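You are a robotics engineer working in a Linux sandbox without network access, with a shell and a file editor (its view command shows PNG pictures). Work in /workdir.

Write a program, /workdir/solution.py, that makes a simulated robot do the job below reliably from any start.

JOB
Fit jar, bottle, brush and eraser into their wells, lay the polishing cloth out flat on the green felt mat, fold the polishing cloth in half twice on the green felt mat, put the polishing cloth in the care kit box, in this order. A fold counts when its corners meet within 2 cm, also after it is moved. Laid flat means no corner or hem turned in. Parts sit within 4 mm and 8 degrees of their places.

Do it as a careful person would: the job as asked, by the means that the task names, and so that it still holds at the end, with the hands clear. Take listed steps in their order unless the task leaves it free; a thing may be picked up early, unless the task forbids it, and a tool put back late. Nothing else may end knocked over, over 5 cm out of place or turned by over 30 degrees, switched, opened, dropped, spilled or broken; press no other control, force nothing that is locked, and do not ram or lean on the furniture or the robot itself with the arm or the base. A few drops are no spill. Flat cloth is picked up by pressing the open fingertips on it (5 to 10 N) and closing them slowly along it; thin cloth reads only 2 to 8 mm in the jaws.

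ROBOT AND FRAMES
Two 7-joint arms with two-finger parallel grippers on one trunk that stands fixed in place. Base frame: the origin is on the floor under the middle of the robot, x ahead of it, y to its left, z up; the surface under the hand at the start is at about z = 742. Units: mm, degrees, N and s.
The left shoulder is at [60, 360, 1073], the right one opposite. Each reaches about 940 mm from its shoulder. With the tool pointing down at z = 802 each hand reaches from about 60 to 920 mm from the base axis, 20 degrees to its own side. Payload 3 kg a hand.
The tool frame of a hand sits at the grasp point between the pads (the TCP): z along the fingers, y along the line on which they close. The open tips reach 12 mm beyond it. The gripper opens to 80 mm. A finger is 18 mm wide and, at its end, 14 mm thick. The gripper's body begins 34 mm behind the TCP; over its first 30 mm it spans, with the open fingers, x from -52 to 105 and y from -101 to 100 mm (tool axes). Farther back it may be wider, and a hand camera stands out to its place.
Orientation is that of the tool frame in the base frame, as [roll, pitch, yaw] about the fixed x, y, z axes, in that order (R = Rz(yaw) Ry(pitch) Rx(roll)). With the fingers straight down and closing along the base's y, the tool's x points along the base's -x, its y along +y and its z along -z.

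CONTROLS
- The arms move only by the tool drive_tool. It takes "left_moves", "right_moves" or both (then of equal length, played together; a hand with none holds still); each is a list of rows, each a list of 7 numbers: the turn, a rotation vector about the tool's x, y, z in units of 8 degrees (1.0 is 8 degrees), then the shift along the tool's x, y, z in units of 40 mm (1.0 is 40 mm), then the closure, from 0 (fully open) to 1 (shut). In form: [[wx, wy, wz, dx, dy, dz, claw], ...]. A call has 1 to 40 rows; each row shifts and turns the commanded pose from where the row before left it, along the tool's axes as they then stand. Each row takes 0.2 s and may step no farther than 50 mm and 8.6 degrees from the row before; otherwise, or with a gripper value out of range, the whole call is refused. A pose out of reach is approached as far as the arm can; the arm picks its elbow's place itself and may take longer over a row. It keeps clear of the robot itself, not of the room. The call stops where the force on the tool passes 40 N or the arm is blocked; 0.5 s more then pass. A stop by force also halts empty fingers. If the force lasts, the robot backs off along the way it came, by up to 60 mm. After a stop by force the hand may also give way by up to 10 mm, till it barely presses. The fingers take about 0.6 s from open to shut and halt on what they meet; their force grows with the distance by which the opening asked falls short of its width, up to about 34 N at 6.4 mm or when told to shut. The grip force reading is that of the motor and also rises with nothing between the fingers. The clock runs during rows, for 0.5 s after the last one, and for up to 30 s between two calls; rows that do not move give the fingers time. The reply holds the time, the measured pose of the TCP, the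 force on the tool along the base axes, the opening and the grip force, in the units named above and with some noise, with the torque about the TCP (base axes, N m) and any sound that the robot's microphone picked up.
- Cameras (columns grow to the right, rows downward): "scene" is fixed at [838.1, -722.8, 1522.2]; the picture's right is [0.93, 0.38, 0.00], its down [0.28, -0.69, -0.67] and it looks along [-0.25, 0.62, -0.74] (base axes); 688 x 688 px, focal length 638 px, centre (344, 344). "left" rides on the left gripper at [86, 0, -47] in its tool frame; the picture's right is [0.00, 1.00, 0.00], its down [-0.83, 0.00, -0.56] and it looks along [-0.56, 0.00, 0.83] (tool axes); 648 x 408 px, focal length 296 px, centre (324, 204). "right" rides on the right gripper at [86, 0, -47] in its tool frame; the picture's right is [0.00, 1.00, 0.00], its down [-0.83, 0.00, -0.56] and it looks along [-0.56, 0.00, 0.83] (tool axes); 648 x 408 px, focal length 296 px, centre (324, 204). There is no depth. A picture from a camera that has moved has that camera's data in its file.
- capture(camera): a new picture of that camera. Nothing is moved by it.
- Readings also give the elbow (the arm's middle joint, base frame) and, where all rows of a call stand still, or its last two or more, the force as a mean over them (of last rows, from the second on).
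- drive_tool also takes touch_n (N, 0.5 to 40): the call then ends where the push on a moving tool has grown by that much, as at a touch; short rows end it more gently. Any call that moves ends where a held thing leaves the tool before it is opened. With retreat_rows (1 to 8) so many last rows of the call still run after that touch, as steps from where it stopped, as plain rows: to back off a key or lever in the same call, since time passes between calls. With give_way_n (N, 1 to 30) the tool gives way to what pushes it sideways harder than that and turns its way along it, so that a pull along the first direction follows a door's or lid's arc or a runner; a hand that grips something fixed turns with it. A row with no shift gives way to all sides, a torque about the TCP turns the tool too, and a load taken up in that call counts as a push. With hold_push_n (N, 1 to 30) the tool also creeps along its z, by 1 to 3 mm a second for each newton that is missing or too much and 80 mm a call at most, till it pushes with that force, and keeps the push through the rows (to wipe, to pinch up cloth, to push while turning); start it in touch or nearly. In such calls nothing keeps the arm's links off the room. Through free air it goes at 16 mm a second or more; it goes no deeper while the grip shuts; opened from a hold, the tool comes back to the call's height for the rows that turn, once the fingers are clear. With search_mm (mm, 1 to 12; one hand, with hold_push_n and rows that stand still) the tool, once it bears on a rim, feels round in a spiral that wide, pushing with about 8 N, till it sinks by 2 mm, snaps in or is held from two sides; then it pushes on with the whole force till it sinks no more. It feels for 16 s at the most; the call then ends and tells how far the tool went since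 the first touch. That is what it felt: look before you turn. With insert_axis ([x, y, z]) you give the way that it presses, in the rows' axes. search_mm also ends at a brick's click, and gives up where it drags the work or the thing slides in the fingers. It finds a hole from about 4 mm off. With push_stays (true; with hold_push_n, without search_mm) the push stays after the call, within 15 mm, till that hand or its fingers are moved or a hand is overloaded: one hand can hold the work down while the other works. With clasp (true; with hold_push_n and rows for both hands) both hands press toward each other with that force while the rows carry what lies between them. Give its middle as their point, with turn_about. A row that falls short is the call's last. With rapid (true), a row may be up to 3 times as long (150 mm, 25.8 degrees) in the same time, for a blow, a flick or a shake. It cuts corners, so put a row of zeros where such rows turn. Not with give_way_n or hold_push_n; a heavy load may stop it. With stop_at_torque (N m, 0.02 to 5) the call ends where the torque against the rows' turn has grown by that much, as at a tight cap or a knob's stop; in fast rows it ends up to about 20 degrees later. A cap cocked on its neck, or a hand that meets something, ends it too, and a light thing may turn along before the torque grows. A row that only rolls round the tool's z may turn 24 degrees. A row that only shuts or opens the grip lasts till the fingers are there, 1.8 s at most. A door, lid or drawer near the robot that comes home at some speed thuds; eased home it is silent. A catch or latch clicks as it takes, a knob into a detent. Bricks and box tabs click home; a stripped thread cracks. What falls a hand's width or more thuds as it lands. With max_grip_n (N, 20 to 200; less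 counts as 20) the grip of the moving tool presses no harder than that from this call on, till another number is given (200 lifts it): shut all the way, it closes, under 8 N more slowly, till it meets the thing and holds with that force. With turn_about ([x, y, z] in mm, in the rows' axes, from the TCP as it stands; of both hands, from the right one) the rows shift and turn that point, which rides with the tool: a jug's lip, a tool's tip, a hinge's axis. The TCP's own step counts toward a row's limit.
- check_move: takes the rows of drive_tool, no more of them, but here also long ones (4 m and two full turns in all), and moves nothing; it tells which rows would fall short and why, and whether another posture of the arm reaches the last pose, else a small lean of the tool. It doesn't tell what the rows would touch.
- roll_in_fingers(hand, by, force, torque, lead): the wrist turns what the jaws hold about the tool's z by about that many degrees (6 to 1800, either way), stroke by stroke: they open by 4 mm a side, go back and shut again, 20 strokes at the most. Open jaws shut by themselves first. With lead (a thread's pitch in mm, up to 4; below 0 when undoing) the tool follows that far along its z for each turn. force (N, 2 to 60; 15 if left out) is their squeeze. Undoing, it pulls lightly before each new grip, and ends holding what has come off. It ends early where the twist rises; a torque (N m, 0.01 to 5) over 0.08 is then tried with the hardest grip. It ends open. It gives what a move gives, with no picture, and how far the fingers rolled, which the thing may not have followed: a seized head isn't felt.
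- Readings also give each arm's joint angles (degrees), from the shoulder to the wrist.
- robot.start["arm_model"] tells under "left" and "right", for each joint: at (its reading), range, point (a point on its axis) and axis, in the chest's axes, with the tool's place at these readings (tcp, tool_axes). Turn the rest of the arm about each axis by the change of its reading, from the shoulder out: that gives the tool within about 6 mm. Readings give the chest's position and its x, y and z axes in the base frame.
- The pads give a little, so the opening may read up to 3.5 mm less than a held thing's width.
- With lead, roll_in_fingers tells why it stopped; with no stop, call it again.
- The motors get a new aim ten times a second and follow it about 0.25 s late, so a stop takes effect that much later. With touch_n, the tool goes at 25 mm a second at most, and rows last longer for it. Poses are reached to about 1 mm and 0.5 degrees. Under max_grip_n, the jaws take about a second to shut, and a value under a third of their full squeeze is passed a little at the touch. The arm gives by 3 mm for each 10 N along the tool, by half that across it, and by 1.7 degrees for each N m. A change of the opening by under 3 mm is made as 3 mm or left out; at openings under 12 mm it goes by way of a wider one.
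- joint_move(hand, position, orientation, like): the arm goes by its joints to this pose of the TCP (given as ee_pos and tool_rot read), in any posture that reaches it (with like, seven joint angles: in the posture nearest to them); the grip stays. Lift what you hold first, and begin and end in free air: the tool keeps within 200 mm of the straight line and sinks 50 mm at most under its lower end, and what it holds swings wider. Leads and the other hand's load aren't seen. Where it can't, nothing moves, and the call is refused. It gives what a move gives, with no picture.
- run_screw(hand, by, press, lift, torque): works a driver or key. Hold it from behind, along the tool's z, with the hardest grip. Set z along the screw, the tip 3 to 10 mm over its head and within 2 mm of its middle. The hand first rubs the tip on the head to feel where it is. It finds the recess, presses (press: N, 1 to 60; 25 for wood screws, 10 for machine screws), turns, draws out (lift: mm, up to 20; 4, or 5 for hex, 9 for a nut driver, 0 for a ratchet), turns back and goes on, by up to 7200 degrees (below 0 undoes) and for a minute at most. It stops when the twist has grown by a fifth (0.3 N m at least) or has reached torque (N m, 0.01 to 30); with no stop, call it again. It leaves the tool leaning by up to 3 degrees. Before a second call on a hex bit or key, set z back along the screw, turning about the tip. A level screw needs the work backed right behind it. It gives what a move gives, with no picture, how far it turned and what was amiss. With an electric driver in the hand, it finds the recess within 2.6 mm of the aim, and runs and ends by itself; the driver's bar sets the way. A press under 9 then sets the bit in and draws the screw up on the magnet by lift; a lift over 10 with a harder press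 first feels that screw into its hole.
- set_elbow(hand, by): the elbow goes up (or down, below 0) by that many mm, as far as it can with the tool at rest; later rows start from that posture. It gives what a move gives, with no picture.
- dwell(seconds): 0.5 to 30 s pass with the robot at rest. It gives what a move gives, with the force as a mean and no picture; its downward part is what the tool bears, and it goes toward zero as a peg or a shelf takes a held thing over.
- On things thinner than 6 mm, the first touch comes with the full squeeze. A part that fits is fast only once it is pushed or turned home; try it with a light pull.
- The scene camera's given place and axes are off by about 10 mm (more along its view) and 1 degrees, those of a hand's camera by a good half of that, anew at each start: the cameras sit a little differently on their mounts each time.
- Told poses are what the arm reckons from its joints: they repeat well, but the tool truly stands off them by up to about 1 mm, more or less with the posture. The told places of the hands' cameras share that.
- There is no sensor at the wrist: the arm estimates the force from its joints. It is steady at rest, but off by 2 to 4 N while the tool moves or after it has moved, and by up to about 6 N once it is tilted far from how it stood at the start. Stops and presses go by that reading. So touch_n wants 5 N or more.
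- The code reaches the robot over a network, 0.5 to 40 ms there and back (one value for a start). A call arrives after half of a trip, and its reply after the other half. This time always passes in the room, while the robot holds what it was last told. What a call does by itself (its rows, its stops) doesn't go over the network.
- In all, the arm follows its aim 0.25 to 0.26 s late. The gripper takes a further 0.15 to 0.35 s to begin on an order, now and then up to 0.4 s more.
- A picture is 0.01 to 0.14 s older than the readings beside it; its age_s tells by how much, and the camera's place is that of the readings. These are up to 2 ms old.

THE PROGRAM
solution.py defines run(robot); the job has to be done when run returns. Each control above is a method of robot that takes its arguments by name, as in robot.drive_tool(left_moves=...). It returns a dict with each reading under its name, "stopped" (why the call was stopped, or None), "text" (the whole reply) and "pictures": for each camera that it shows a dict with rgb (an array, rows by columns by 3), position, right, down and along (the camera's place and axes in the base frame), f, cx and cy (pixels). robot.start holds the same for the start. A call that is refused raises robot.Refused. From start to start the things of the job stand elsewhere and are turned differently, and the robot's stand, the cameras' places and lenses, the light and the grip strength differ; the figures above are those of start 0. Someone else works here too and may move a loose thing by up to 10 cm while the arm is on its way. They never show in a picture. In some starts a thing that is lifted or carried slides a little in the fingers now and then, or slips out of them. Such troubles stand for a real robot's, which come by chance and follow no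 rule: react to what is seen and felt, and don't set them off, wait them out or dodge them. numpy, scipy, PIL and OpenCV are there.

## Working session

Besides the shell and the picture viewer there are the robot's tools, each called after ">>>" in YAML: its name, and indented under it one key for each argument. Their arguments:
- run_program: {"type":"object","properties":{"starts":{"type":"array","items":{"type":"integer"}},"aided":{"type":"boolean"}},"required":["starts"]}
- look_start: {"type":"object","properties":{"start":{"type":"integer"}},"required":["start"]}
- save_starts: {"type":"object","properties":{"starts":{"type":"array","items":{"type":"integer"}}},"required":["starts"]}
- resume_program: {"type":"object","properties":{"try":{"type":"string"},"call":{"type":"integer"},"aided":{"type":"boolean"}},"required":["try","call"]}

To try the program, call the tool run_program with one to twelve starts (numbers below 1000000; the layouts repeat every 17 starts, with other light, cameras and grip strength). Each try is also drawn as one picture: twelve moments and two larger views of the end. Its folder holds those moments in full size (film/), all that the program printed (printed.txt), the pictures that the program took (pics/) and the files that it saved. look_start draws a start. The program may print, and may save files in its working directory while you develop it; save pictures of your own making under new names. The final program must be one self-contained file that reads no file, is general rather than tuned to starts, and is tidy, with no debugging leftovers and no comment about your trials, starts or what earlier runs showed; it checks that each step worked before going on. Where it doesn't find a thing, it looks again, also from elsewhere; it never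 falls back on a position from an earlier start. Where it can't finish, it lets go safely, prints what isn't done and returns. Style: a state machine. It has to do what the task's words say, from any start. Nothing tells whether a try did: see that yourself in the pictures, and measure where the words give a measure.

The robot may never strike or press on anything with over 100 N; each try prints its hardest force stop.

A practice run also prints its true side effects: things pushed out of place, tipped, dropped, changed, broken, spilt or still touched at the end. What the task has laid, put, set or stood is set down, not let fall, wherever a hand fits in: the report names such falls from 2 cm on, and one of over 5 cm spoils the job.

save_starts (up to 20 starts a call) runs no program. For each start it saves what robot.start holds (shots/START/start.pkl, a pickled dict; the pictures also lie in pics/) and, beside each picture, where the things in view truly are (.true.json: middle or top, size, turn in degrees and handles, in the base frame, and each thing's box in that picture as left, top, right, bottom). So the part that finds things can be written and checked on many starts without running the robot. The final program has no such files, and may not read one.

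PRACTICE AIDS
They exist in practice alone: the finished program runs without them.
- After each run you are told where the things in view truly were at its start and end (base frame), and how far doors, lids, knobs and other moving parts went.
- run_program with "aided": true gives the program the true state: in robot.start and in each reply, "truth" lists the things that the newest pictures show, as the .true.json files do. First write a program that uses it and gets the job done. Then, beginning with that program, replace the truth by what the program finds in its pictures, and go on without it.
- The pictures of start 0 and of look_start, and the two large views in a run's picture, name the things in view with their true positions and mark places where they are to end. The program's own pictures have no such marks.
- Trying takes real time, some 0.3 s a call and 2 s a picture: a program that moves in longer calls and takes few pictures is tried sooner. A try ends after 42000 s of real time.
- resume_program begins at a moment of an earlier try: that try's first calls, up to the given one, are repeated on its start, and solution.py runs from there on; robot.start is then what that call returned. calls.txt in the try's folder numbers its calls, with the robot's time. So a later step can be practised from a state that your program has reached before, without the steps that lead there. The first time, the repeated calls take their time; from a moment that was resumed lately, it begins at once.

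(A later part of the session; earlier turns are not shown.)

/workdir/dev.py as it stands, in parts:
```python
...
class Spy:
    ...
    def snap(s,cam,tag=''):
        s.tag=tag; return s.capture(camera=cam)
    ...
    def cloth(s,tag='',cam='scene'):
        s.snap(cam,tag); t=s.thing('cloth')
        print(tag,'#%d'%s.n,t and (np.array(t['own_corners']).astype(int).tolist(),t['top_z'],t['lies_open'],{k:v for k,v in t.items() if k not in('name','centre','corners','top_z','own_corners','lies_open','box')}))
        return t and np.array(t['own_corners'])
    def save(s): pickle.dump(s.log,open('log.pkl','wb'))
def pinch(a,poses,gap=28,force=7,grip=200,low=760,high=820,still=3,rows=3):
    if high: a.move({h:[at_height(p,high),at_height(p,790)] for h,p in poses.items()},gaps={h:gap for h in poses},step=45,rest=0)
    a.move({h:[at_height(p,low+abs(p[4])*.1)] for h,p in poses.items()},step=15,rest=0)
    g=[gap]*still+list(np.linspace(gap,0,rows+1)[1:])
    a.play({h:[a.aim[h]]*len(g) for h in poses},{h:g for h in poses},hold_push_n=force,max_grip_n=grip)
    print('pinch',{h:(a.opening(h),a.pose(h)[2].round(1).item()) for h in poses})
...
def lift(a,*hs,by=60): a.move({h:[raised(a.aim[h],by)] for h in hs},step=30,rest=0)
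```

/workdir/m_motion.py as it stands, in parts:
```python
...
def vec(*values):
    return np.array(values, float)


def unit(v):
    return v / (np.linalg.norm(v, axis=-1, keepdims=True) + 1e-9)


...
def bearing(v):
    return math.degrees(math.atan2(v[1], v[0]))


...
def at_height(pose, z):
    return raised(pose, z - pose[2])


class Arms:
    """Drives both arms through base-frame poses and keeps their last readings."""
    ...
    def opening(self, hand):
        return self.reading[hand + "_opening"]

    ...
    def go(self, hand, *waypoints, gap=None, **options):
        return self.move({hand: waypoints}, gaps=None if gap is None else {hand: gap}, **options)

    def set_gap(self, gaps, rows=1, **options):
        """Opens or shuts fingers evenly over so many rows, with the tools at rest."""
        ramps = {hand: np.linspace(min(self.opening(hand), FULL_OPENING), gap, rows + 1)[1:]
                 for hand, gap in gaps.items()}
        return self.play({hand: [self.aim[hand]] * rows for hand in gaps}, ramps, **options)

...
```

View /workdir/v/a.jpg

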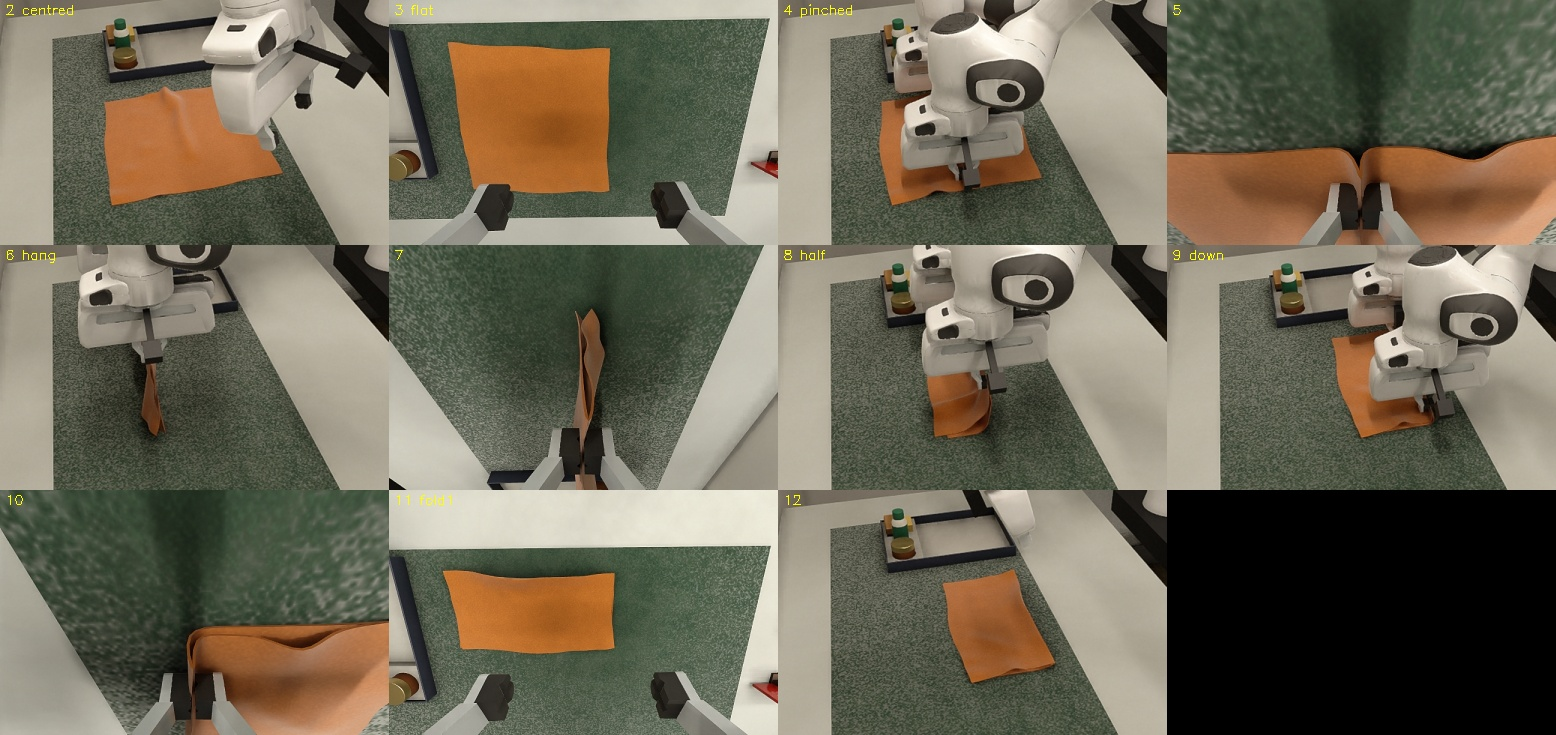

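```bash
cd /workdir; ls; ls runs; cat m_head.py; cat m_motion.py; cat dev.py; cat solution.py
```

```text
__pycache__
dev.py
geo.py
lib0.py
m_head.py
m_motion.py
mont.py
pics
rect.py
runs
shots
solution.py
start0
v
vw.py
002_start0
003_start0
004_start0
005_start2
006_start10
007_start10
008_start10
009_start10
010_start10
011_start10
012_start10
013_start10
014_start10
import math

import cv2
import numpy as np
from scipy import ndimage
from scipy.optimize import least_squares
from scipy.spatial.transform import Rotation

# ---------------------------------------------------------------------------
# Poses and motion
#
# A pose is [x, y, z, yaw, pitch, roll]. All zero angles: fingers down, closing
# along the base's y, camera on the robot's side. Pitch swings the fingertips
# away from the camera, roll swings them to the left.
# ---------------------------------------------------------------------------

HANDS = ("left", "right")
FINGERS_DOWN = np.diag([-1.0, 1.0, -1.0])
FULL_OPENING = 80.0
TIP_LENGTH = 12.0
UP = np.array([0.0, 0.0, 1.0])


def vec(*values):
    return np.array(values, float)


def unit(v):
    return v / (np.linalg.norm(v, axis=-1, keepdims=True) + 1e-9)


def heading(degrees):
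    return vec(math.cos(math.radians(degrees)), math.sin(math.radians(degrees)))


def bearing(v):
    return math.degrees(math.atan2(v[1], v[0]))


def wrap(degrees, period=360.0):
    return (degrees + period / 2) % period - period / 2


def turned(yaw, pitch=0.0, roll=0.0):
    return Rotation.from_euler("ZYX", [yaw, -pitch, roll], degrees=True).as_matrix()


def tool_axes(pose):
    return turned(*pose[3:]) @ FINGERS_DOWN


def pose_from(position, axes, near_yaw):
    yaw, pitch, roll = Rotation.from_matrix(axes @ FINGERS_DOWN).as_euler("ZYX", degrees=True)
    return vec(*position, near_yaw + wrap(yaw - near_yaw), -pitch, roll)


def raised(pose, by):
    return pose + vec(0, 0, by, 0, 0, 0)


def at_height(pose, z):
    return raised(pose, z - pose[2])


class Arms:
    """Drives both arms through base-frame poses and keeps their last readings."""

    def __init__(self, robot):
        self.robot = robot
        self.reading = robot.start
        self.aim = {hand: np.zeros(6) for hand in HANDS}
        self.aim = {hand: self.pose(hand) for hand in HANDS}
        self.gap = {hand: self.opening(hand) for hand in HANDS}

    def pose(self, hand):
        axes = Rotation.from_euler("xyz", self.reading[hand + "_tool_rot"], degrees=True).as_matrix()
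        return pose_from(self.reading[hand + "_ee_pos"], axes, self.aim[hand][3])

    def opening(self, hand):
        return self.reading[hand + "_opening"]

    def force(self, hand):
        return np.array(self.reading[hand + "_force"], float)

    def rows(self, start, poses, gaps):
        rows = []
        for pose, gap in zip(poses, gaps):
            axes = tool_axes(start)
            turn = Rotation.from_matrix(axes.T @ tool_axes(pose)).as_rotvec(degrees=True) / 8
            shift = axes.T @ (pose[:3] - start[:3]) / 40
            rows.append([*turn.tolist(), *shift.tolist(), float(np.clip(1 - gap / FULL_OPENING, 0, 1))])
            start = pose
        return rows

    def play(self, paths, gaps=None, **options):
        """Runs one pose a row for each hand in paths. Returns why it stopped, or None."""
        count = len(next(iter(paths.values())))
        gaps = {hand: np.broadcast_to((gaps or {}).get(hand, self.gap[hand]), count) for hand in paths}
        for first in range(0, count, 40):
            part = slice(first, first + 40)
            moves = {hand + "_moves": self.rows(self.aim[hand], paths[hand][part], gaps[hand][part])
                     for hand in paths}
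            self.reading = self.robot.drive_tool(**moves, **options)
            stopped = self.reading["stopped"]
            for hand in paths:
                self.aim[hand] = np.array(paths[hand][part][-1], float)
                self.gap[hand] = float(gaps[hand][part][-1])
                if stopped or "hold_push_n" in options:
                    self.aim[hand] = self.pose(hand)
                    self.aim[hand][2] -= 0.3 * max(0.0, self.force(hand)[2])
            if stopped:
                return stopped
        return None

    def move(self, routes, step=45.0, turn=8.0, rest=1, gaps=None, **options):
        """Moves hands along straight legs, in step with each other; routes holds each hand's waypoints."""
        routes = {hand: np.vstack([self.aim[hand], route]) for hand, route in routes.items()}
        paths = {hand: [] for hand in routes}
        for leg in range(len(next(iter(routes.values()))) - 1):
            changes = [route[leg + 1] - route[leg] for route in routes.values()]
            count = max(max(np.linalg.norm(c[:3]) / step, np.linalg.norm(c[3:]) / turn) for c in changes)
            count = math.ceil(count - 1e-6)
            for hand, route in routes.items():
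                paths[hand] += list(np.linspace(route[leg], route[leg + 1], count + 1)[1:])
        for hand, path in paths.items():
            path += [routes[hand][-1]] * (rest if path else max(rest, 1))
        return self.play(paths, gaps, **options)

    def go(self, hand, *waypoints, gap=None, **options):
        return self.move({hand: waypoints}, gaps=None if gap is None else {hand: gap}, **options)

    def set_gap(self, gaps, rows=1, **options):
        """Opens or shuts fingers evenly over so many rows, with the tools at rest."""
        ramps = {hand: np.linspace(min(self.opening(hand), FULL_OPENING), gap, rows + 1)[1:]
                 for hand, gap in gaps.items()}
        return self.play({hand: [self.aim[hand]] * rows for hand in gaps}, ramps, **options)

    def home_in(self, hand, pose, point=(0, 0, 0), tolerance=0.25, tries=5):
        """Corrects the aim until a point (tool frame) of the measured pose is over its place at pose."""
        wanted = pose[:3] + tool_axes(pose) @ point
        for _ in range(tries):
            now = self.pose(hand)
            miss = vec(*(wanted - now[:3] - tool_axes(now) @ point), *(pose[3:] - now[3:]))
            if np.linalg.norm(miss[:2]) < tolerance and abs(miss[3]) < 0.4:
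                break
            self.go(hand, self.aim[hand] + miss * vec(1, 1, 0.5, 0.8, 0.3, 0.3), rest=1)
        return np.linalg.norm(miss[:2])


SHOULDERS = {"left": vec(60, 360, 1073), "right": vec(60, -360, 1073)}
WRIST_REACH = 706.0
YAW_RANGE = {"left": (-195.0, 105.0), "right": (-105.0, 195.0)}


def reach_margin(hand, pose):
    """How far (mm) the wrist is from full stretch; negative too where the last joint runs out."""
    along = tool_axes(pose)[:, 2]
    outward = pose[:3] - 207 * along - SHOULDERS[hand]
    wrist = outward - 88 * unit(outward - along * (outward @ along))
    low, high = YAW_RANGE[hand]
    twist = pose[3] - bearing(outward)
    return min(WRIST_REACH - np.linalg.norm(wrist), 2 * (twist - low), 2 * (high - twist))


import pickle,time
exec(open('/workdir/m_head.py').read()); exec(open('/workdir/m_motion.py').read())
class Spy:
    def __init__(s,robot,quiet=False):
        s.r=robot; s.start=robot.start; s.Refused=robot.Refused; s.log=[]; s.n=0; s.truth=robot.start.get('truth'); s.last=robot.start; s.quiet=quiet; s.tag=''
        s.f=open('trace.txt','w')
        for c in robot.start.get('pictures',{}): s.log.append(('start',c,dict(robot.start)))
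    def __getattr__(s,name):
        def f(**k):
            t=time.time(); r=getattr(s.r,name)(**k); s.n+=1
            if 'truth' in r: s.truth=r['truth']
            if 'clock' in r:
                s.last=r
                hs=[h for h in HANDS if h+'_moves' in k or k.get('hand')==h]
                line='#%d t=%.1f real %.0f n=%d %s %s'%(s.n,r['clock'],time.time()-t,len(k.get('left_moves') or k.get('right_moves') or []),{a:b for a,b in k.items() if 'moves' not in a} or '',r['stopped'] or '')
                for h in hs: line+=' | %s %s %s F%s o%.1f g%.0f'%(h[0],r[h+'_ee_pos'],r[h+'_tool_rot'],r[h+'_force'],r[h+'_opening'],r[h+'_grip_force'])
                extra=[l for l in r['text'].split('\n') if not l.startswith(('left','right','clock','chest','stopped')) or ' hand' in l[:12]]
                print(line,*extra,file=s.f,flush=True)
            if name=='capture':
                s.log.append((s.tag,k['camera'],{**s.last,**r})); print('#%d pic %d %s %s'%(s.n,len(s.log)-1,k['camera'],s.tag),file=s.f,flush=True)
            return r
        return f
    def snap(s,cam,tag=''):
        s.tag=tag; return s.capture(camera=cam)
    def thing(s,name):
        return next((t for t in s.truth if name in t['name'] and 'centre' in t),None)
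    def cloth(s,tag='',cam='scene'):
        s.snap(cam,tag); t=s.thing('cloth')
        print(tag,'#%d'%s.n,t and (np.array(t['own_corners']).astype(int).tolist(),t['top_z'],t['lies_open'],{k:v for k,v in t.items() if k not in('name','centre','corners','top_z','own_corners','lies_open','box')}))
        return t and np.array(t['own_corners'])
    def save(s): pickle.dump(s.log,open('log.pkl','wb'))
def pinch(a,poses,gap=28,force=7,grip=200,low=760,high=820,still=3,rows=3):
    if high: a.move({h:[at_height(p,high),at_height(p,790)] for h,p in poses.items()},gaps={h:gap for h in poses},step=45,rest=0)
    a.move({h:[at_height(p,low+abs(p[4])*.1)] for h,p in poses.items()},step=15,rest=0)
    g=[gap]*still+list(np.linspace(gap,0,rows+1)[1:])
    a.play({h:[a.aim[h]]*len(g) for h in poses},{h:g for h in poses},hold_push_n=force,max_grip_n=grip)
    print('pinch',{h:(a.opening(h),a.pose(h)[2].round(1).item()) for h in poses})
def over(a,r,tag,xy=(700,50)):
    a.move({'left':[vec(xy[0]-20,xy[1],1050,0,-22,0)]},gaps={'left':80}); return r.cloth(tag,'left')
def press(a,poses,gap=80,force=5,high=820):
    a.move({h:[at_height(p,high),at_height(p,780)] for h,p in poses.items()},gaps={h:gap for h in poses},rest=0)
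    a.move({h:[at_height(p,759+abs(p[4])*.08)] for h,p in poses.items()},step=12,rest=0)
    a.play({h:[a.aim[h]]*3 for h in poses},hold_push_n=force)
def slide(a,poses,force=5,step=25):
    a.move({h:[at_height(p,a.aim[h][2])] for h,p in poses.items()},step=step,turn=5,rest=0,hold_push_n=force)
def lift(a,*hs,by=60): a.move({h:[raised(a.aim[h],by)] for h in hs},step=30,rest=0)
exec(open('/workdir/dev.py').read())
def sides(C): return [round(float(np.linalg.norm(C[i]-C[(i+1)%4])),1) for i in range(4)]
def run(robot):
    r=Spy(robot); a=Arms(r)
    try:
        C=r.cloth('0')[:,:2]
        h='right'
        e=unit(C[2]-C[1]); n=vec(-e[1],e[0]); yaw=bearing(e)
        P=vec(*((C[1]+C[2])/2+n*20),0,yaw+90,0,0)
        a.go('left',vec(600,330,1000,-45,-15,0))
        press(a,{h:P}); slide(a,{h:vec(P[0],-130,0,90,0,0)}); lift(a,h); a.go(h,vec(560,-300,1000,30,-15,0)); C=r.cloth('centred')[:,:2]; print(sides(C))
        h='left'
        e=unit(C[3]-C[2]); n=vec(e[1],-e[0]); yaw=bearing(n)
        P=vec(*((C[2]+C[3])/2-n*20),0,yaw,18,0); print(reach_margin(h,at_height(P,757)))
        a.go(h,at_height(P,900))
        press(a,{h:P}); slide(a,{h:P+vec(*n*25,0,0,0,0)}); lift(a,h); a.go(h,vec(660,100,1020,0,-20,0)); C=r.cloth('flat',h)[:,:2]; print(sides(C))
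        L=(C[0]+C[3])/2; R=(C[1]+C[2])/2; u=unit(L-R); d=vec(-u[1],u[0]); yaw=bearing(u)-90
        PL=vec(*(L-u*35),0,yaw-90,0,0); PR=vec(*(R+u*35),0,yaw+90,0,0)
        a.move({'left':[at_height(PL,900)],'right':[at_height(PR,900)]},rest=0)
        pinch(a,{'left':PL,'right':PR},gap=44,rows=1,still=3); r.cloth('pinched'); r.snap('left')
        if min(a.opening(h) for h in HANDS)<.5: return
        def both(*pts,**k): a.move({'left':[vec(*(PL[:2]+d*s),z,*PL[3:]) for s,z in pts],'right':[vec(*(PR[:2]+d*s),z,*PR[3:]) for s,z in pts]},**k)
        both((0,830),(-50,900),step=25,rest=2); r.cloth('hang'); r.snap('left')
        both((-20,880),(40,830),step=20,rest=0); r.cloth('half')
        both((100,785),(130,763),step=20,rest=0); r.cloth('down'); r.snap('left')
        a.set_gap({h:20 for h in HANDS}); lift(a,*HANDS,by=50)
        a.move({'left':[vec(600,100,1000,0,-20,0)],'right':[vec(560,-300,1000,30,-15,0)]},gaps={'left':80,'right':80}); r.cloth('fold1','left'); r.snap('scene')
    finally: r.save()
```

```bash
cd /workdir; cat vw.py; cat rect.py; cat geo.py; tail -5 runs/014_start10/calls.txt; cat runs/014_start10/printed.txt
```

```text
import pickle,numpy as np,cv2,sys,glob
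from rect import rect
def grid(ims,cols,out,scale=1,labels=None):
    h=max(i.shape[0] for i in ims); w=max(i.shape[1] for i in ims); T=[]
    for k,i in enumerate(ims):
        c=np.zeros((h,w,3),np.uint8); c[:i.shape[0],:i.shape[1]]=i
        if scale!=1: c=cv2.resize(c,None,fx=scale,fy=scale,interpolation=cv2.INTER_AREA if scale<1 else cv2.INTER_CUBIC)
        if labels: cv2.putText(c,str(labels[k]),(5,14),0,.45,(0,255,255),1)
        T.append(c)
    while len(T)%cols: T.append(T[0]*0)
    cv2.imwrite(out,np.vstack([np.hstack(T[i:i+cols]) for i in range(0,len(T),cols)]))
def crop(p):
    from rect import proj
    if p['rgb'].shape[0]<600: return p['rgb']
    u=proj(p,np.array([[670,20,800.]]))[0]; x=int(np.clip(u[0]-270,0,688-540)); y=int(np.clip(u[1]-170,0,688-340))
    return cv2.resize(p['rgb'][y:y+340,x:x+540],(648,408),interpolation=cv2.INTER_CUBIC)
if __name__=='__main__':
    d=sys.argv[1]
    if d=='-': d=sorted(glob.glob('runs/*'))[-1]
    L=pickle.load(open(d+'/log.pkl','rb'))
    cols=int(sys.argv[2]); sc=float(sys.argv[3]); sel=sys.argv[4:]
    L=[(i,l) for i,l in enumerate(L) if (not sel and l[0]!='start') or l[1] in sel or str(i) in sel]
    grid([crop(l[2]['pictures'][l[1]])[:,:,::-1] for i,l in L],cols,'v/a.jpg',sc,[f'{i} {l[0]}' for i,l in L])
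import pickle,numpy as np,cv2,sys
def proj(p,X):
    d=X-p['position']; z=d@p['along']
    return np.stack([p['cx']+p['f']*(d@p['right'])/z,p['cy']+p['f']*(d@p['down'])/z],-1)
def rect(p,x0,x1,y0,y1,z,res):
    xs=np.arange(x1,x0,-res); ys=np.arange(y1,y0,-res)
    X=np.stack([*np.meshgrid(xs,ys,indexing='ij'),np.full((len(xs),len(ys)),z)],-1)
    uv=(proj(p,X)-.5).astype(np.float32)
    return cv2.remap(p['rgb'],uv[...,0],uv[...,1],cv2.INTER_CUBIC)
if __name__=='__main__':
    import glob
    L=pickle.load(open(sorted(glob.glob('runs/*'))[-1]+'/log.pkl','rb'))
    im=rect(L[4][2]['pictures']['right'],690,820,-390,-150,762,.2)[:,:,::-1].copy()
    for x in range(700,820,10): cv2.putText(im,str(x),(0,int((820-x)*5)),0,.4,(0,255,255),1); cv2.line(im,(30,(820-x)*5),(1200,(820-x)*5),(255,0,0),1)
    for y in range(-380,-150,20): cv2.putText(im,str(y),((-150-y)*5,12),0,.4,(0,255,255),1); cv2.line(im,((-150-y)*5,0),((-150-y)*5,650),(255,0,0),1)
    cv2.imwrite('v/b.jpg',im)
import pickle,numpy as np,cv2,sys
from scipy.spatial.transform import Rotation as Rot
from scipy.optimize import least_squares
from scipy import ndimage as ndi
L=pickle.load(open('runs/004_start0/log.pkl','rb'))
P=[l[2]['pictures']['right'] for l in L if l[1]=='right']
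def proj(p,X,c):
    R=np.array([p['right'],p['down'],p['along']]).T
    d=(X-p['position']-R@c[:3])@(R@Rot.from_rotvec(c[3:6],degrees=True).as_matrix())
    n=d[:,:2]/d[:,2:]; n=n*(1+c[6]/100+c[7]/100*(n**2).sum(1,keepdims=True))
    return n*p['f']+[p['cx']-.5,p['cy']-.5]
def circ(x,y,r,z,n=36):
    a=np.arange(n)*2*np.pi/n; N=np.c_[np.cos(a),np.sin(a),0*a]; return N*r+[x,y,z],N
def rec(x,y,a,b,z,n=10):
    t=np.linspace(-.8,.8,n); X=[];N=[]
    for s in(-1,1):
        X+=[np.c_[x+s*a/2+0*t,y+t*b/2,z+0*t],np.c_[x+t*a/2,y+s*b/2+0*t,z+0*t]]; N+=[np.tile([s,0,0],(n,1)),np.tile([0,s,0],(n,1))]
    return np.vstack(X),np.vstack(N)
names='z jx jy jr bx by br rx ry ra rb ex ey ea eb mx my ma mb mz'.split()
g0=np.array([762,757,-206,25.5,757,-263,17.5,772,-328,29,73,735,-328,19,51,710,35,416,896,742.])
def model(g):
    z=g[0]; A=[circ(*g[1:4],z),circ(*g[4:7],z),rec(*g[7:11],z),rec(*g[11:15],z),rec(*g[15:20],n=60)]
    return np.vstack([a[0] for a in A]),np.vstack([a[1] for a in A])
G=[cv2.GaussianBlur(cv2.cvtColor(p['rgb'],cv2.COLOR_RGB2GRAY).astype(np.float32),(0,0),.6) for p in P]
c=np.array([0,0,0,0,0,0,0,0.]); g=g0.copy()
# coarse start: shift that best lines the wells up
def measure(c,g,w):
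    X,N=model(g); M=[]
    T=np.cross(N,[0,0,1.])
    for p,im in zip(P,G):
        u=proj(p,X,c); t=proj(p,X+T,c)-u; n=np.c_[t[:,1],-t[:,0]]; n/=np.linalg.norm(n,axis=1,keepdims=True)
        n*=np.sign(((proj(p,X+N,c)-u)*n).sum(1))[:,None]
        s=np.arange(-w,w+.01,.25); q=u[:,None]+s[None,:,None]*n[:,None]
        v=ndi.map_coordinates(im,[q[...,1],q[...,0]],order=1); d=ndi.gaussian_filter1d(v,2,axis=1,order=1)*4
        k=d.argmax(1); m=d.max(1)
        ok=(m>4)&(k>0)&(k<len(s)-1)&(u[:,0]>w)&(u[:,0]<647-w)&(u[:,1]>w)&(u[:,1]<300)&((X-p['position'])@p['along']>50)
        ok[152:]&=m[152:]>25
        M.append((np.where(ok)[0],(u+s[k][:,None]*n)[ok],n[ok]))
    return M
def res(c,g,M):
    X,N=model(g); return [((proj(p,X[i],c)-u)*n).sum(1) for p,(i,u,n) in zip(P,M)]
for w,free,lens in[(16,0,0),(12,0,0),(8,0,0),(5,1,0),(3,1,0),(2,1,0),(2,1,1),(2,1,1)]:
    M=measure(c,g,w)
    def f(x): return np.r_[np.concatenate(res(x[:8],x[8:],M)),x[:6]/[5,5,5,.6,.6,.6]*.1,x[6:8]*(.1 if lens else 1e3),(x[8:]-g0)*(.01 if free else 30)]
    r=least_squares(f,np.r_[c,g],loss='cauchy',f_scale=max(.4,w/5)); c,g=r.x[:8],r.x[8:]
    print(w,c.round(2),np.median(abs(r.fun)).round(3)); 
    if free: print('   ',dict(zip(names,g.round(2).tolist())))
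print([np.median(abs(a)).round(2) for a in res(c,g,M)])
X,N=model(g); ims=[]
for p in P[2:8]:
    im=cv2.resize(p['rgb'][:,:,::-1],None,fx=2,fy=2,interpolation=cv2.INTER_CUBIC)
    for u in proj(p,X,c)*2+.5:
        if abs(u).max()<3000: cv2.circle(im,tuple(u.round().astype(int)),1,(0,0,255),-1)
    ims.append(im[100:700,300:950])
import vw; vw.grid(ims,3,'v/a.jpg')
172 248.3 s drive_tool
173 249.4 s drive_tool
174 252.5 s drive_tool
175 252.6 s capture
176 252.6 s capture
0 #1 ([[535, 374, 744], [526, 75, 743], [815, 74, 743], [828, 378, 746]], 759.0, 0.97, {})
centred #9 ([[533, 153, 744], [525, -147, 743], [816, -147, 743], [826, 158, 745]], 758.0, 0.97, {})
[300.1, 291.0, 305.2, 293.0]
12.539804956699754
flat #17 ([[546, 153, 744], [532, -142, 743], [838, -147, 743], [845, 159, 745]], 748.0, 1.0, {})
[295.3, 306.0, 306.1, 299.1]
pinch {'left': (2.2, 756.0), 'right': (2.4, 755.8)}
pinched #22 ([[568, 157, 744], [555, -146, 743], [818, -150, 743], [823, 159, 744]], 762.0, 0.88, {})
hang #25 ([[736, 150, 753], [751, -143, 752], [753, -141, 750], [752, 150, 752]], 903.0, 0.11, {})
half #28 ([[730, 153, 743], [722, -149, 745], [728, -146, 746], [750, 144, 743]], 834.0, 0.34, {})
down #30 ([[690, 158, 743], [688, -147, 745], [691, -142, 746], [690, 164, 745]], 768.0, 0.49, {})
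fold1 #35 ([[690, 158, 743], [688, -147, 745], [692, -142, 746], [692, 164, 745]], 763.0, 0.51, {})
```

```bash
cd /workdir; python3 vw.py - 3 0.8; cat runs/014_start10/trace.txt | cut -c1-260; cat shots/10/*.true.json | head -c 3000; ls shots/10
```

```text
#1 pic 1 scene 0
#2 t=209.4 real 4 n=7   | l [599.7, 329.7, 999.4] [180.0, -14.8, 135.0] F[-0.1, -1.2, -0.3] o80.0 g0
#3 t=212.0 real 5 n=10   | r [670.7, 95.7, 780.5] [179.8, 0.1, -90.3] F[1.3, -0.8, -0.6] o80.0 g0
#4 t=212.9 real 4 n=2   | r [670.7, 95.2, 759.5] [179.8, 0.1, -90.4] F[0.8, -1.3, 0.8] o80.0 g0
#5 t=214.1 real 6 n=3 {'hold_push_n': 5}  | r [670.8, 95.0, 756.5] [179.9, 0.2, -90.4] F[0.7, -0.9, 1.1] o80.0 g0
#6 t=216.6 real 17 n=10 {'hold_push_n': 5}  | r [671.3, -129.0, 756.1] [180.0, 0.1, -89.9] F[2.8, 2.3, 6.3] o80.0 g0
#7 t=217.5 real 5 n=2   | r [670.7, -129.9, 813.2] [180.0, 0.0, -89.9] F[0.4, -1.8, -1.6] o80.0 g0
#8 t=219.8 real 4 n=9   | r [559.7, -300.3, 999.4] [-179.9, -14.9, -149.7] F[1.6, -1.8, 0.4] o80.0 g0
#9 pic 2 scene centred
#10 t=222.4 real 6 n=10   | l [800.9, 5.5, 899.5] [179.9, 17.8, 178.3] F[-1.3, -1.6, 0.5] o80.0 g0
#11 t=223.7 real 3 n=3   | l [801.1, 6.0, 780.6] [180.0, 17.9, 178.3] F[0.7, -1.0, 0.4] o80.0 g0
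#12 t=224.6 real 4 n=2   | l [800.9, 6.0, 760.2] [180.0, 17.9, 178.3] F[0.1, -0.1, -1.0] o80.0 g0
#13 t=225.7 real 8 n=3 {'hold_push_n': 5}  | l [802.5, 5.0, 758.2] [180.0, 17.9, 178.3] F[-2.0, 1.4, 3.2] o80.0 g0
#14 t=226.4 real 7 n=1 {'hold_push_n': 5}  | l [824.9, 5.4, 758.4] [-180.0, 17.8, 178.2] F[-2.3, -3.2, 1.9] o80.0 g0
#15 t=227.5 real 5 n=2   | l [825.0, 6.0, 816.0] [-180.0, 17.9, 178.3] F[1.1, -0.6, -1.9] o80.0 g0
#16 t=229.6 real 5 n=8   | l [659.2, 101.9, 1016.8] [-179.8, -19.7, 179.8] F[1.1, 0.1, -0.9] o80.0 g0
#17 pic 3 left flat
#18 t=232.7 real 8 n=12   | l [694.8, 123.1, 896.4] [179.8, 0.1, 87.7] F[1.0, 1.2, -0.7] o80.0 g0 | r [685.8, -109.4, 899.3] [-179.8, -0.1, -91.8] F[0.7, -0.7, 0.0] o80.0 g0
#19 t=234.0 real 3 n=3   | l [694.9, 122.1, 787.4] [179.8, 0.1, 87.7] F[0.1, 0.0, -2.5] o44.0 g0 | r [686.4, -110.0, 789.8] [-179.7, 0.1, -92.0] F[1.0, -0.3, 1.0] o45.2 g0
#20 t=234.9 real 4 n=2   | l [694.8, 122.3, 757.5] [179.8, 0.1, 87.7] F[0.7, -0.2, 0.0] o44.0 g0 | r [686.1, -109.7, 759.4] [-179.9, 0.0, -92.0] F[1.2, -0.6, 0.4] o45.0 g0
#21 t=241.0 real 80 n=4 {'hold_push_n': 7, 'max_grip_n': 200}  | l [696.1, 121.6, 756.0] [179.5, -0.1, 87.8] F[-0.6, -0.6, 6.8] o2.2 g43 | r [686.1, -109.7, 755.8] [-179.7, 0.0, -92.0] F[-0.1, -1.0, 7.9] o2.4 g19
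#22 pic 4 scene pinched
#23 pic 5 left 
#24 t=243.6 real 23 n=10   | l [743.9, 120.2, 897.0] [-179.7, 0.3, 87.8] F[1.4, 0.2, 0.4] o2.2 g43 | r [736.2, -111.6, 897.8] [179.8, 0.1, -92.0] F[0.6, -1.8, 0.9] o2.4 g19
#25 pic 6 scene hang
#26 pic 7 left 
#27 t=245.4 real 17 n=6   | l [654.1, 123.3, 827.8] [-179.7, 0.3, 87.8] F[0.1, -1.5, 0.3] o2.2 g43 | r [646.2, -109.0, 828.5] [179.9, 0.1, -92.0] F[0.6, -0.5, 0.7] o2.4 g18
#28 pic 8 scene half
#29 t=247.2 real 15 n=6   | l [563.8, 126.6, 761.2] [-179.8, 0.3, 87.8] F[1.0, -1.7, 1.0] o2.2 g43 | r [556.1, -105.2, 762.3] [179.9, 0.1, -92.0] F[0.8, -1.0, 0.0] o2.4 g19
#30 pic 9 scene down
#31 pic 10 left 
#32 t=248.3 real 9 n=1   | l [563.3, 126.6, 761.3] [-179.8, 0.3, 87.8] F[1.8, -1.6, -0.3] o20.4 g0 | r [556.0, -105.5, 762.0] [179.9, 0.1, -92.0] F[0.0, -0.9, -0.2] o20.4 g0
#33 t=249.4 real 6 n=2   | l [563.7, 126.6, 811.0] [-179.8, 0.3, 87.8] F[1.8, -0.3, -0.4] o20.2 g0 | r [555.8, -106.0, 812.0] [179.9, 0.1, -92.0] F[0.5, 0.1, 0.8] o20.4 g0
#34 t=252.5 real 5 n=13   | l [599.9, 101.7, 997.8] [-179.8, -20.3, 180.0] F[0.5, 0.8, 2.1] o79.8 g0 | r [560.4, -300.8, 998.5] [179.8, -15.0, -149.7] F[0.6, -1.2, 0.9] o79.8 g0
#35 pic 11 left fold1
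#36 pic 12 scene 
pics
start.pklcat: 'shots/10/*.true.json': No such file or directory
```

View /workdir/v/a.jpg

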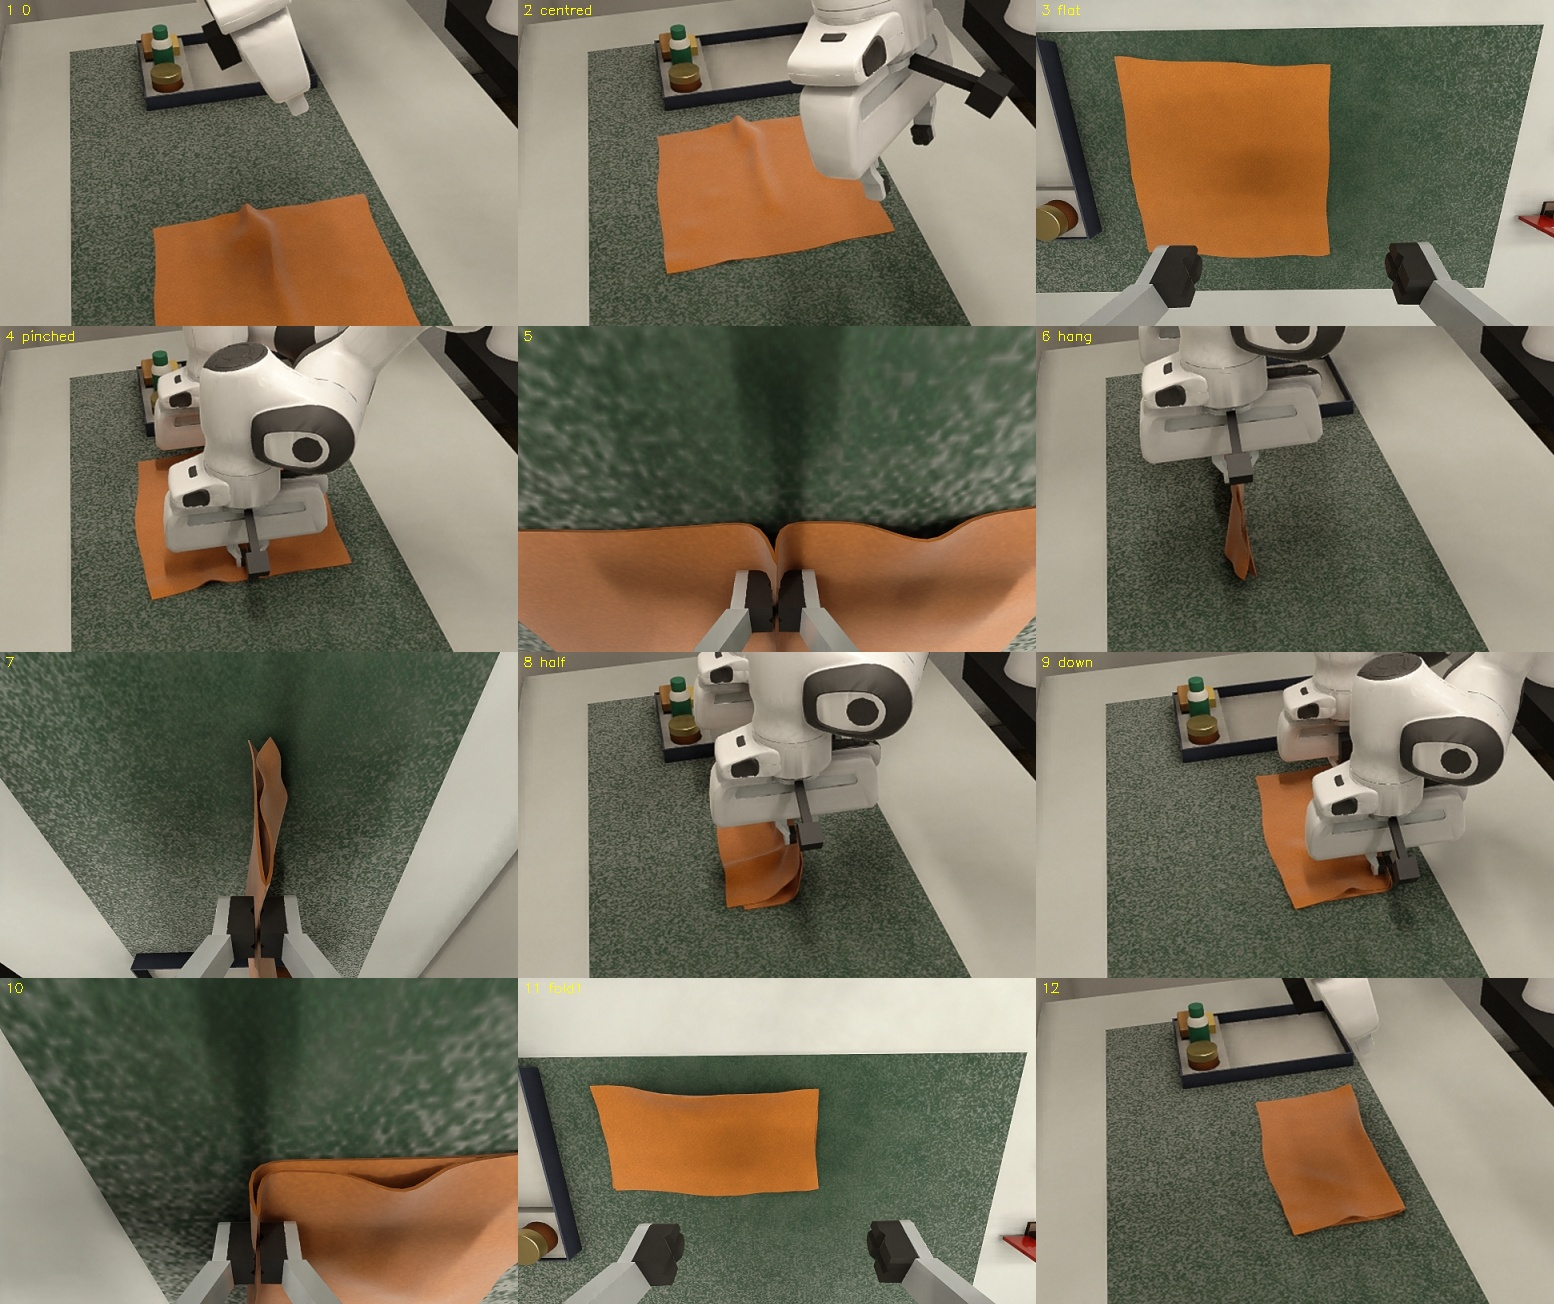

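```bash
cd /workdir; cat > solution.py <<'E'
exec(open('/workdir/dev.py').read())
def sides(C): return [round(float(np.linalg.norm(C[i]-C[(i+1)%4])),1) for i in range(4)]
def run(robot):
    r=Spy(robot); a=Arms(r)
    try:
        C=r.cloth('0')[:,:2]
        L=(C[0]+C[3])/2; R=(C[1]+C[2])/2; u=unit(L-R); d=vec(-u[1],u[0]); yaw=bearing(u)-90
        h='right'
        a.go('left',vec(500,400,1000,-45,-15,0))
        P=vec(*((L+R)/2+d*72),0,yaw,0,0)
        a.go(h,at_height(P,900))
        pinch(a,{h:P},gap=44,rows=1,still=3,low=762); r.cloth('pinched'); r.snap(h)
        if a.opening(h)<.5: return
        def one(*pts,**k): a.go(h,*[vec(*(P[:2]-u*s),z,*P[3:]) for s,z in pts],**k)
        one((0,830),(-50,900),step=25,rest=2); r.cloth('hang'); r.snap(h)
        one((-20,880),(40,830),step=20,rest=0); r.cloth('half')
        one((100,785),(130,765),step=20,rest=0); r.cloth('down'); r.snap(h)
        a.set_gap({h:20}); lift(a,h,by=50)
        a.go(h,vec(580,-50,950,0,-20,0),gap=80); r.cloth('fold2',h); r.snap('scene')
    finally: r.save()
E
```

```text
(no output)
```

>>> resume_program:
  try: "014_start10"
  call: 174
  aided: true

```text
start 10: the program ran to its end; ended at 272 s after 21 calls; force stops 0; side effects: none; picture: runs/015_start10/film.png
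truly, at the start (base frame, mm): shoe cream jar middle [737.0, -102.0, 763.0], turned 55.0 degrees; sole wash bottle middle [649.0, -152.0, 788.0], turned -33.0 degrees; polish brush middle [583.0, -143.0, 760.0], turned -86.0 degrees; suede eraser middle [587.0, -61.0, 758.0], turned -165.0 degrees; polishing cloth middle [727.0, 243.0, 753.0], its own corners [[623.0, 332.0, 744.0], [550.0, 220.0, 743.0], [834.0, 187.0, 743.0], [899.0, 280.0, 749.0]], 39% lying open; green felt mat top [710.0, -15.0, 742.0], turned 90.0 degrees; care kit box top [616.0, -320.0, 746.0], turned -90.0 degrees; care kit box middle [655.0, -320.0, 755.0], turned -90.0 degrees
truly, at the end (base frame, mm): shoe cream jar middle [758.0, -256.0, 771.0], turned 28.0 degrees; sole wash bottle middle [757.0, -312.0, 796.0], turned -44.0 degrees; polish brush middle [775.0, -378.0, 768.0], turned -90.0 degrees; suede eraser middle [734.0, -379.0, 766.0], turned -90.0 degrees; polishing cloth middle [618.0, -46.0, 756.0], its own corners [[615.0, 105.0, 743.0], [593.0, -121.0, 743.0], [664.0, 4.0, 743.0], [690.0, 11.0, 743.0]], 31% lying open; green felt mat top [710.0, -15.0, 742.0], turned 90.0 degrees; care kit box top [616.0, -321.0, 746.0], turned -90.0 degrees; number one cube middle [580.0, 540.0, 754.0], turned -96.0 degrees; harbour style block middle [642.0, 545.0, 754.0], turned -87.0 degrees; care kit box middle [655.0, -321.0, 755.0], turned -90.0 degrees; sale header middle [780.0, 560.0, 781.0], turned -90.0 degrees; meadow style block middle [704.0, 630.0, 754.0], turned -88.0 degrees; header rack middle [780.0, 560.0, 750.0], turned -90.0 degrees
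0 #1 ([[690, 158, 743], [688, -147, 745], [692, -142, 746], [692, 164, 745]], 763.0, 0.51, {})
pinch {'right': (2.0, 756.3)}
pinched #7 ([[689, 154, 743], [687, -140, 747], [695, -121, 744], [689, 150, 745]], 768.0, 0.46, {})
hang #10 ([[689, 156, 743], [603, -115, 750], [676, 32, 753], [694, 54, 747]], 903.0, 0.25, {})
half #13 ([[670, 159, 743], [600, -114, 754], [676, 38, 747], [690, 65, 743]], 833.0, 0.3, {})
down #15 ([[615, 102, 743], [593, -122, 743], [662, 0, 743], [681, 11, 743]], 795.0, 0.29, {})
fold2 #20 ([[615, 105, 743], [593, -121, 743], [664, 4, 743], [690, 11, 743]], 786.0, 0.31, {})
```

```bash
cd /workdir; python3 vw.py - 3 0.8; cat runs/015_start10/trace.txt | cut -c1-260
```

```text
#1 pic 0 scene 0
#2 t=255.5 real 5 n=8   | l [500.8, 398.5, 1000.1] [179.8, -15.1, 134.9] F[0.5, -1.3, -0.6] o79.8 g0
#3 t=257.8 real 3 n=9   | r [619.6, 9.1, 898.4] [-179.5, -0.1, 179.6] F[2.2, -0.5, 0.4] o79.8 g0
#4 t=258.9 real 2 n=3   | r [619.6, 8.1, 789.5] [180.0, 0.0, 179.6] F[0.8, -0.4, -0.8] o43.8 g0
#5 t=259.8 real 3 n=2   | r [618.9, 7.9, 761.2] [180.0, 0.0, 179.6] F[1.4, -0.9, 1.1] o43.8 g0
#6 t=262.4 real 19 n=4 {'hold_push_n': 7, 'max_grip_n': 200}  | r [620.4, 8.9, 756.3] [-180.0, -0.1, 179.7] F[1.0, -0.1, 8.1] o2.0 g43
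#7 pic 1 scene pinched
#8 pic 2 right 
#9 t=264.9 real 24 n=10   | r [617.0, 58.4, 898.0] [-180.0, -0.1, 179.7] F[1.6, -1.9, 0.8] o2.0 g43
#10 pic 3 scene hang
#11 pic 4 right 
#12 t=266.7 real 16 n=6   | r [617.0, -32.9, 827.2] [179.9, -0.1, 179.7] F[1.3, -1.1, 0.3] o2.0 g43
#13 pic 5 scene half
#14 t=268.5 real 16 n=6   | r [617.2, -122.5, 763.9] [179.9, 0.0, 179.7] F[1.1, -0.5, 0.1] o2.0 g43
#15 pic 6 scene down
#16 pic 7 right 
#17 t=269.5 real 8 n=1   | r [617.3, -122.4, 763.9] [-179.6, -0.1, 179.7] F[1.1, -0.9, -0.4] o20.0 g0
#18 t=270.4 real 7 n=2   | r [616.5, -122.3, 813.2] [-179.6, -0.1, 179.7] F[1.2, -0.6, -0.1] o20.0 g0
#19 t=271.9 real 2 n=5   | r [578.4, -50.1, 948.6] [-179.8, -20.0, 179.8] F[1.1, -0.9, -0.4] o80.0 g0
#20 pic 8 right fold2
#21 pic 9 scene 
```

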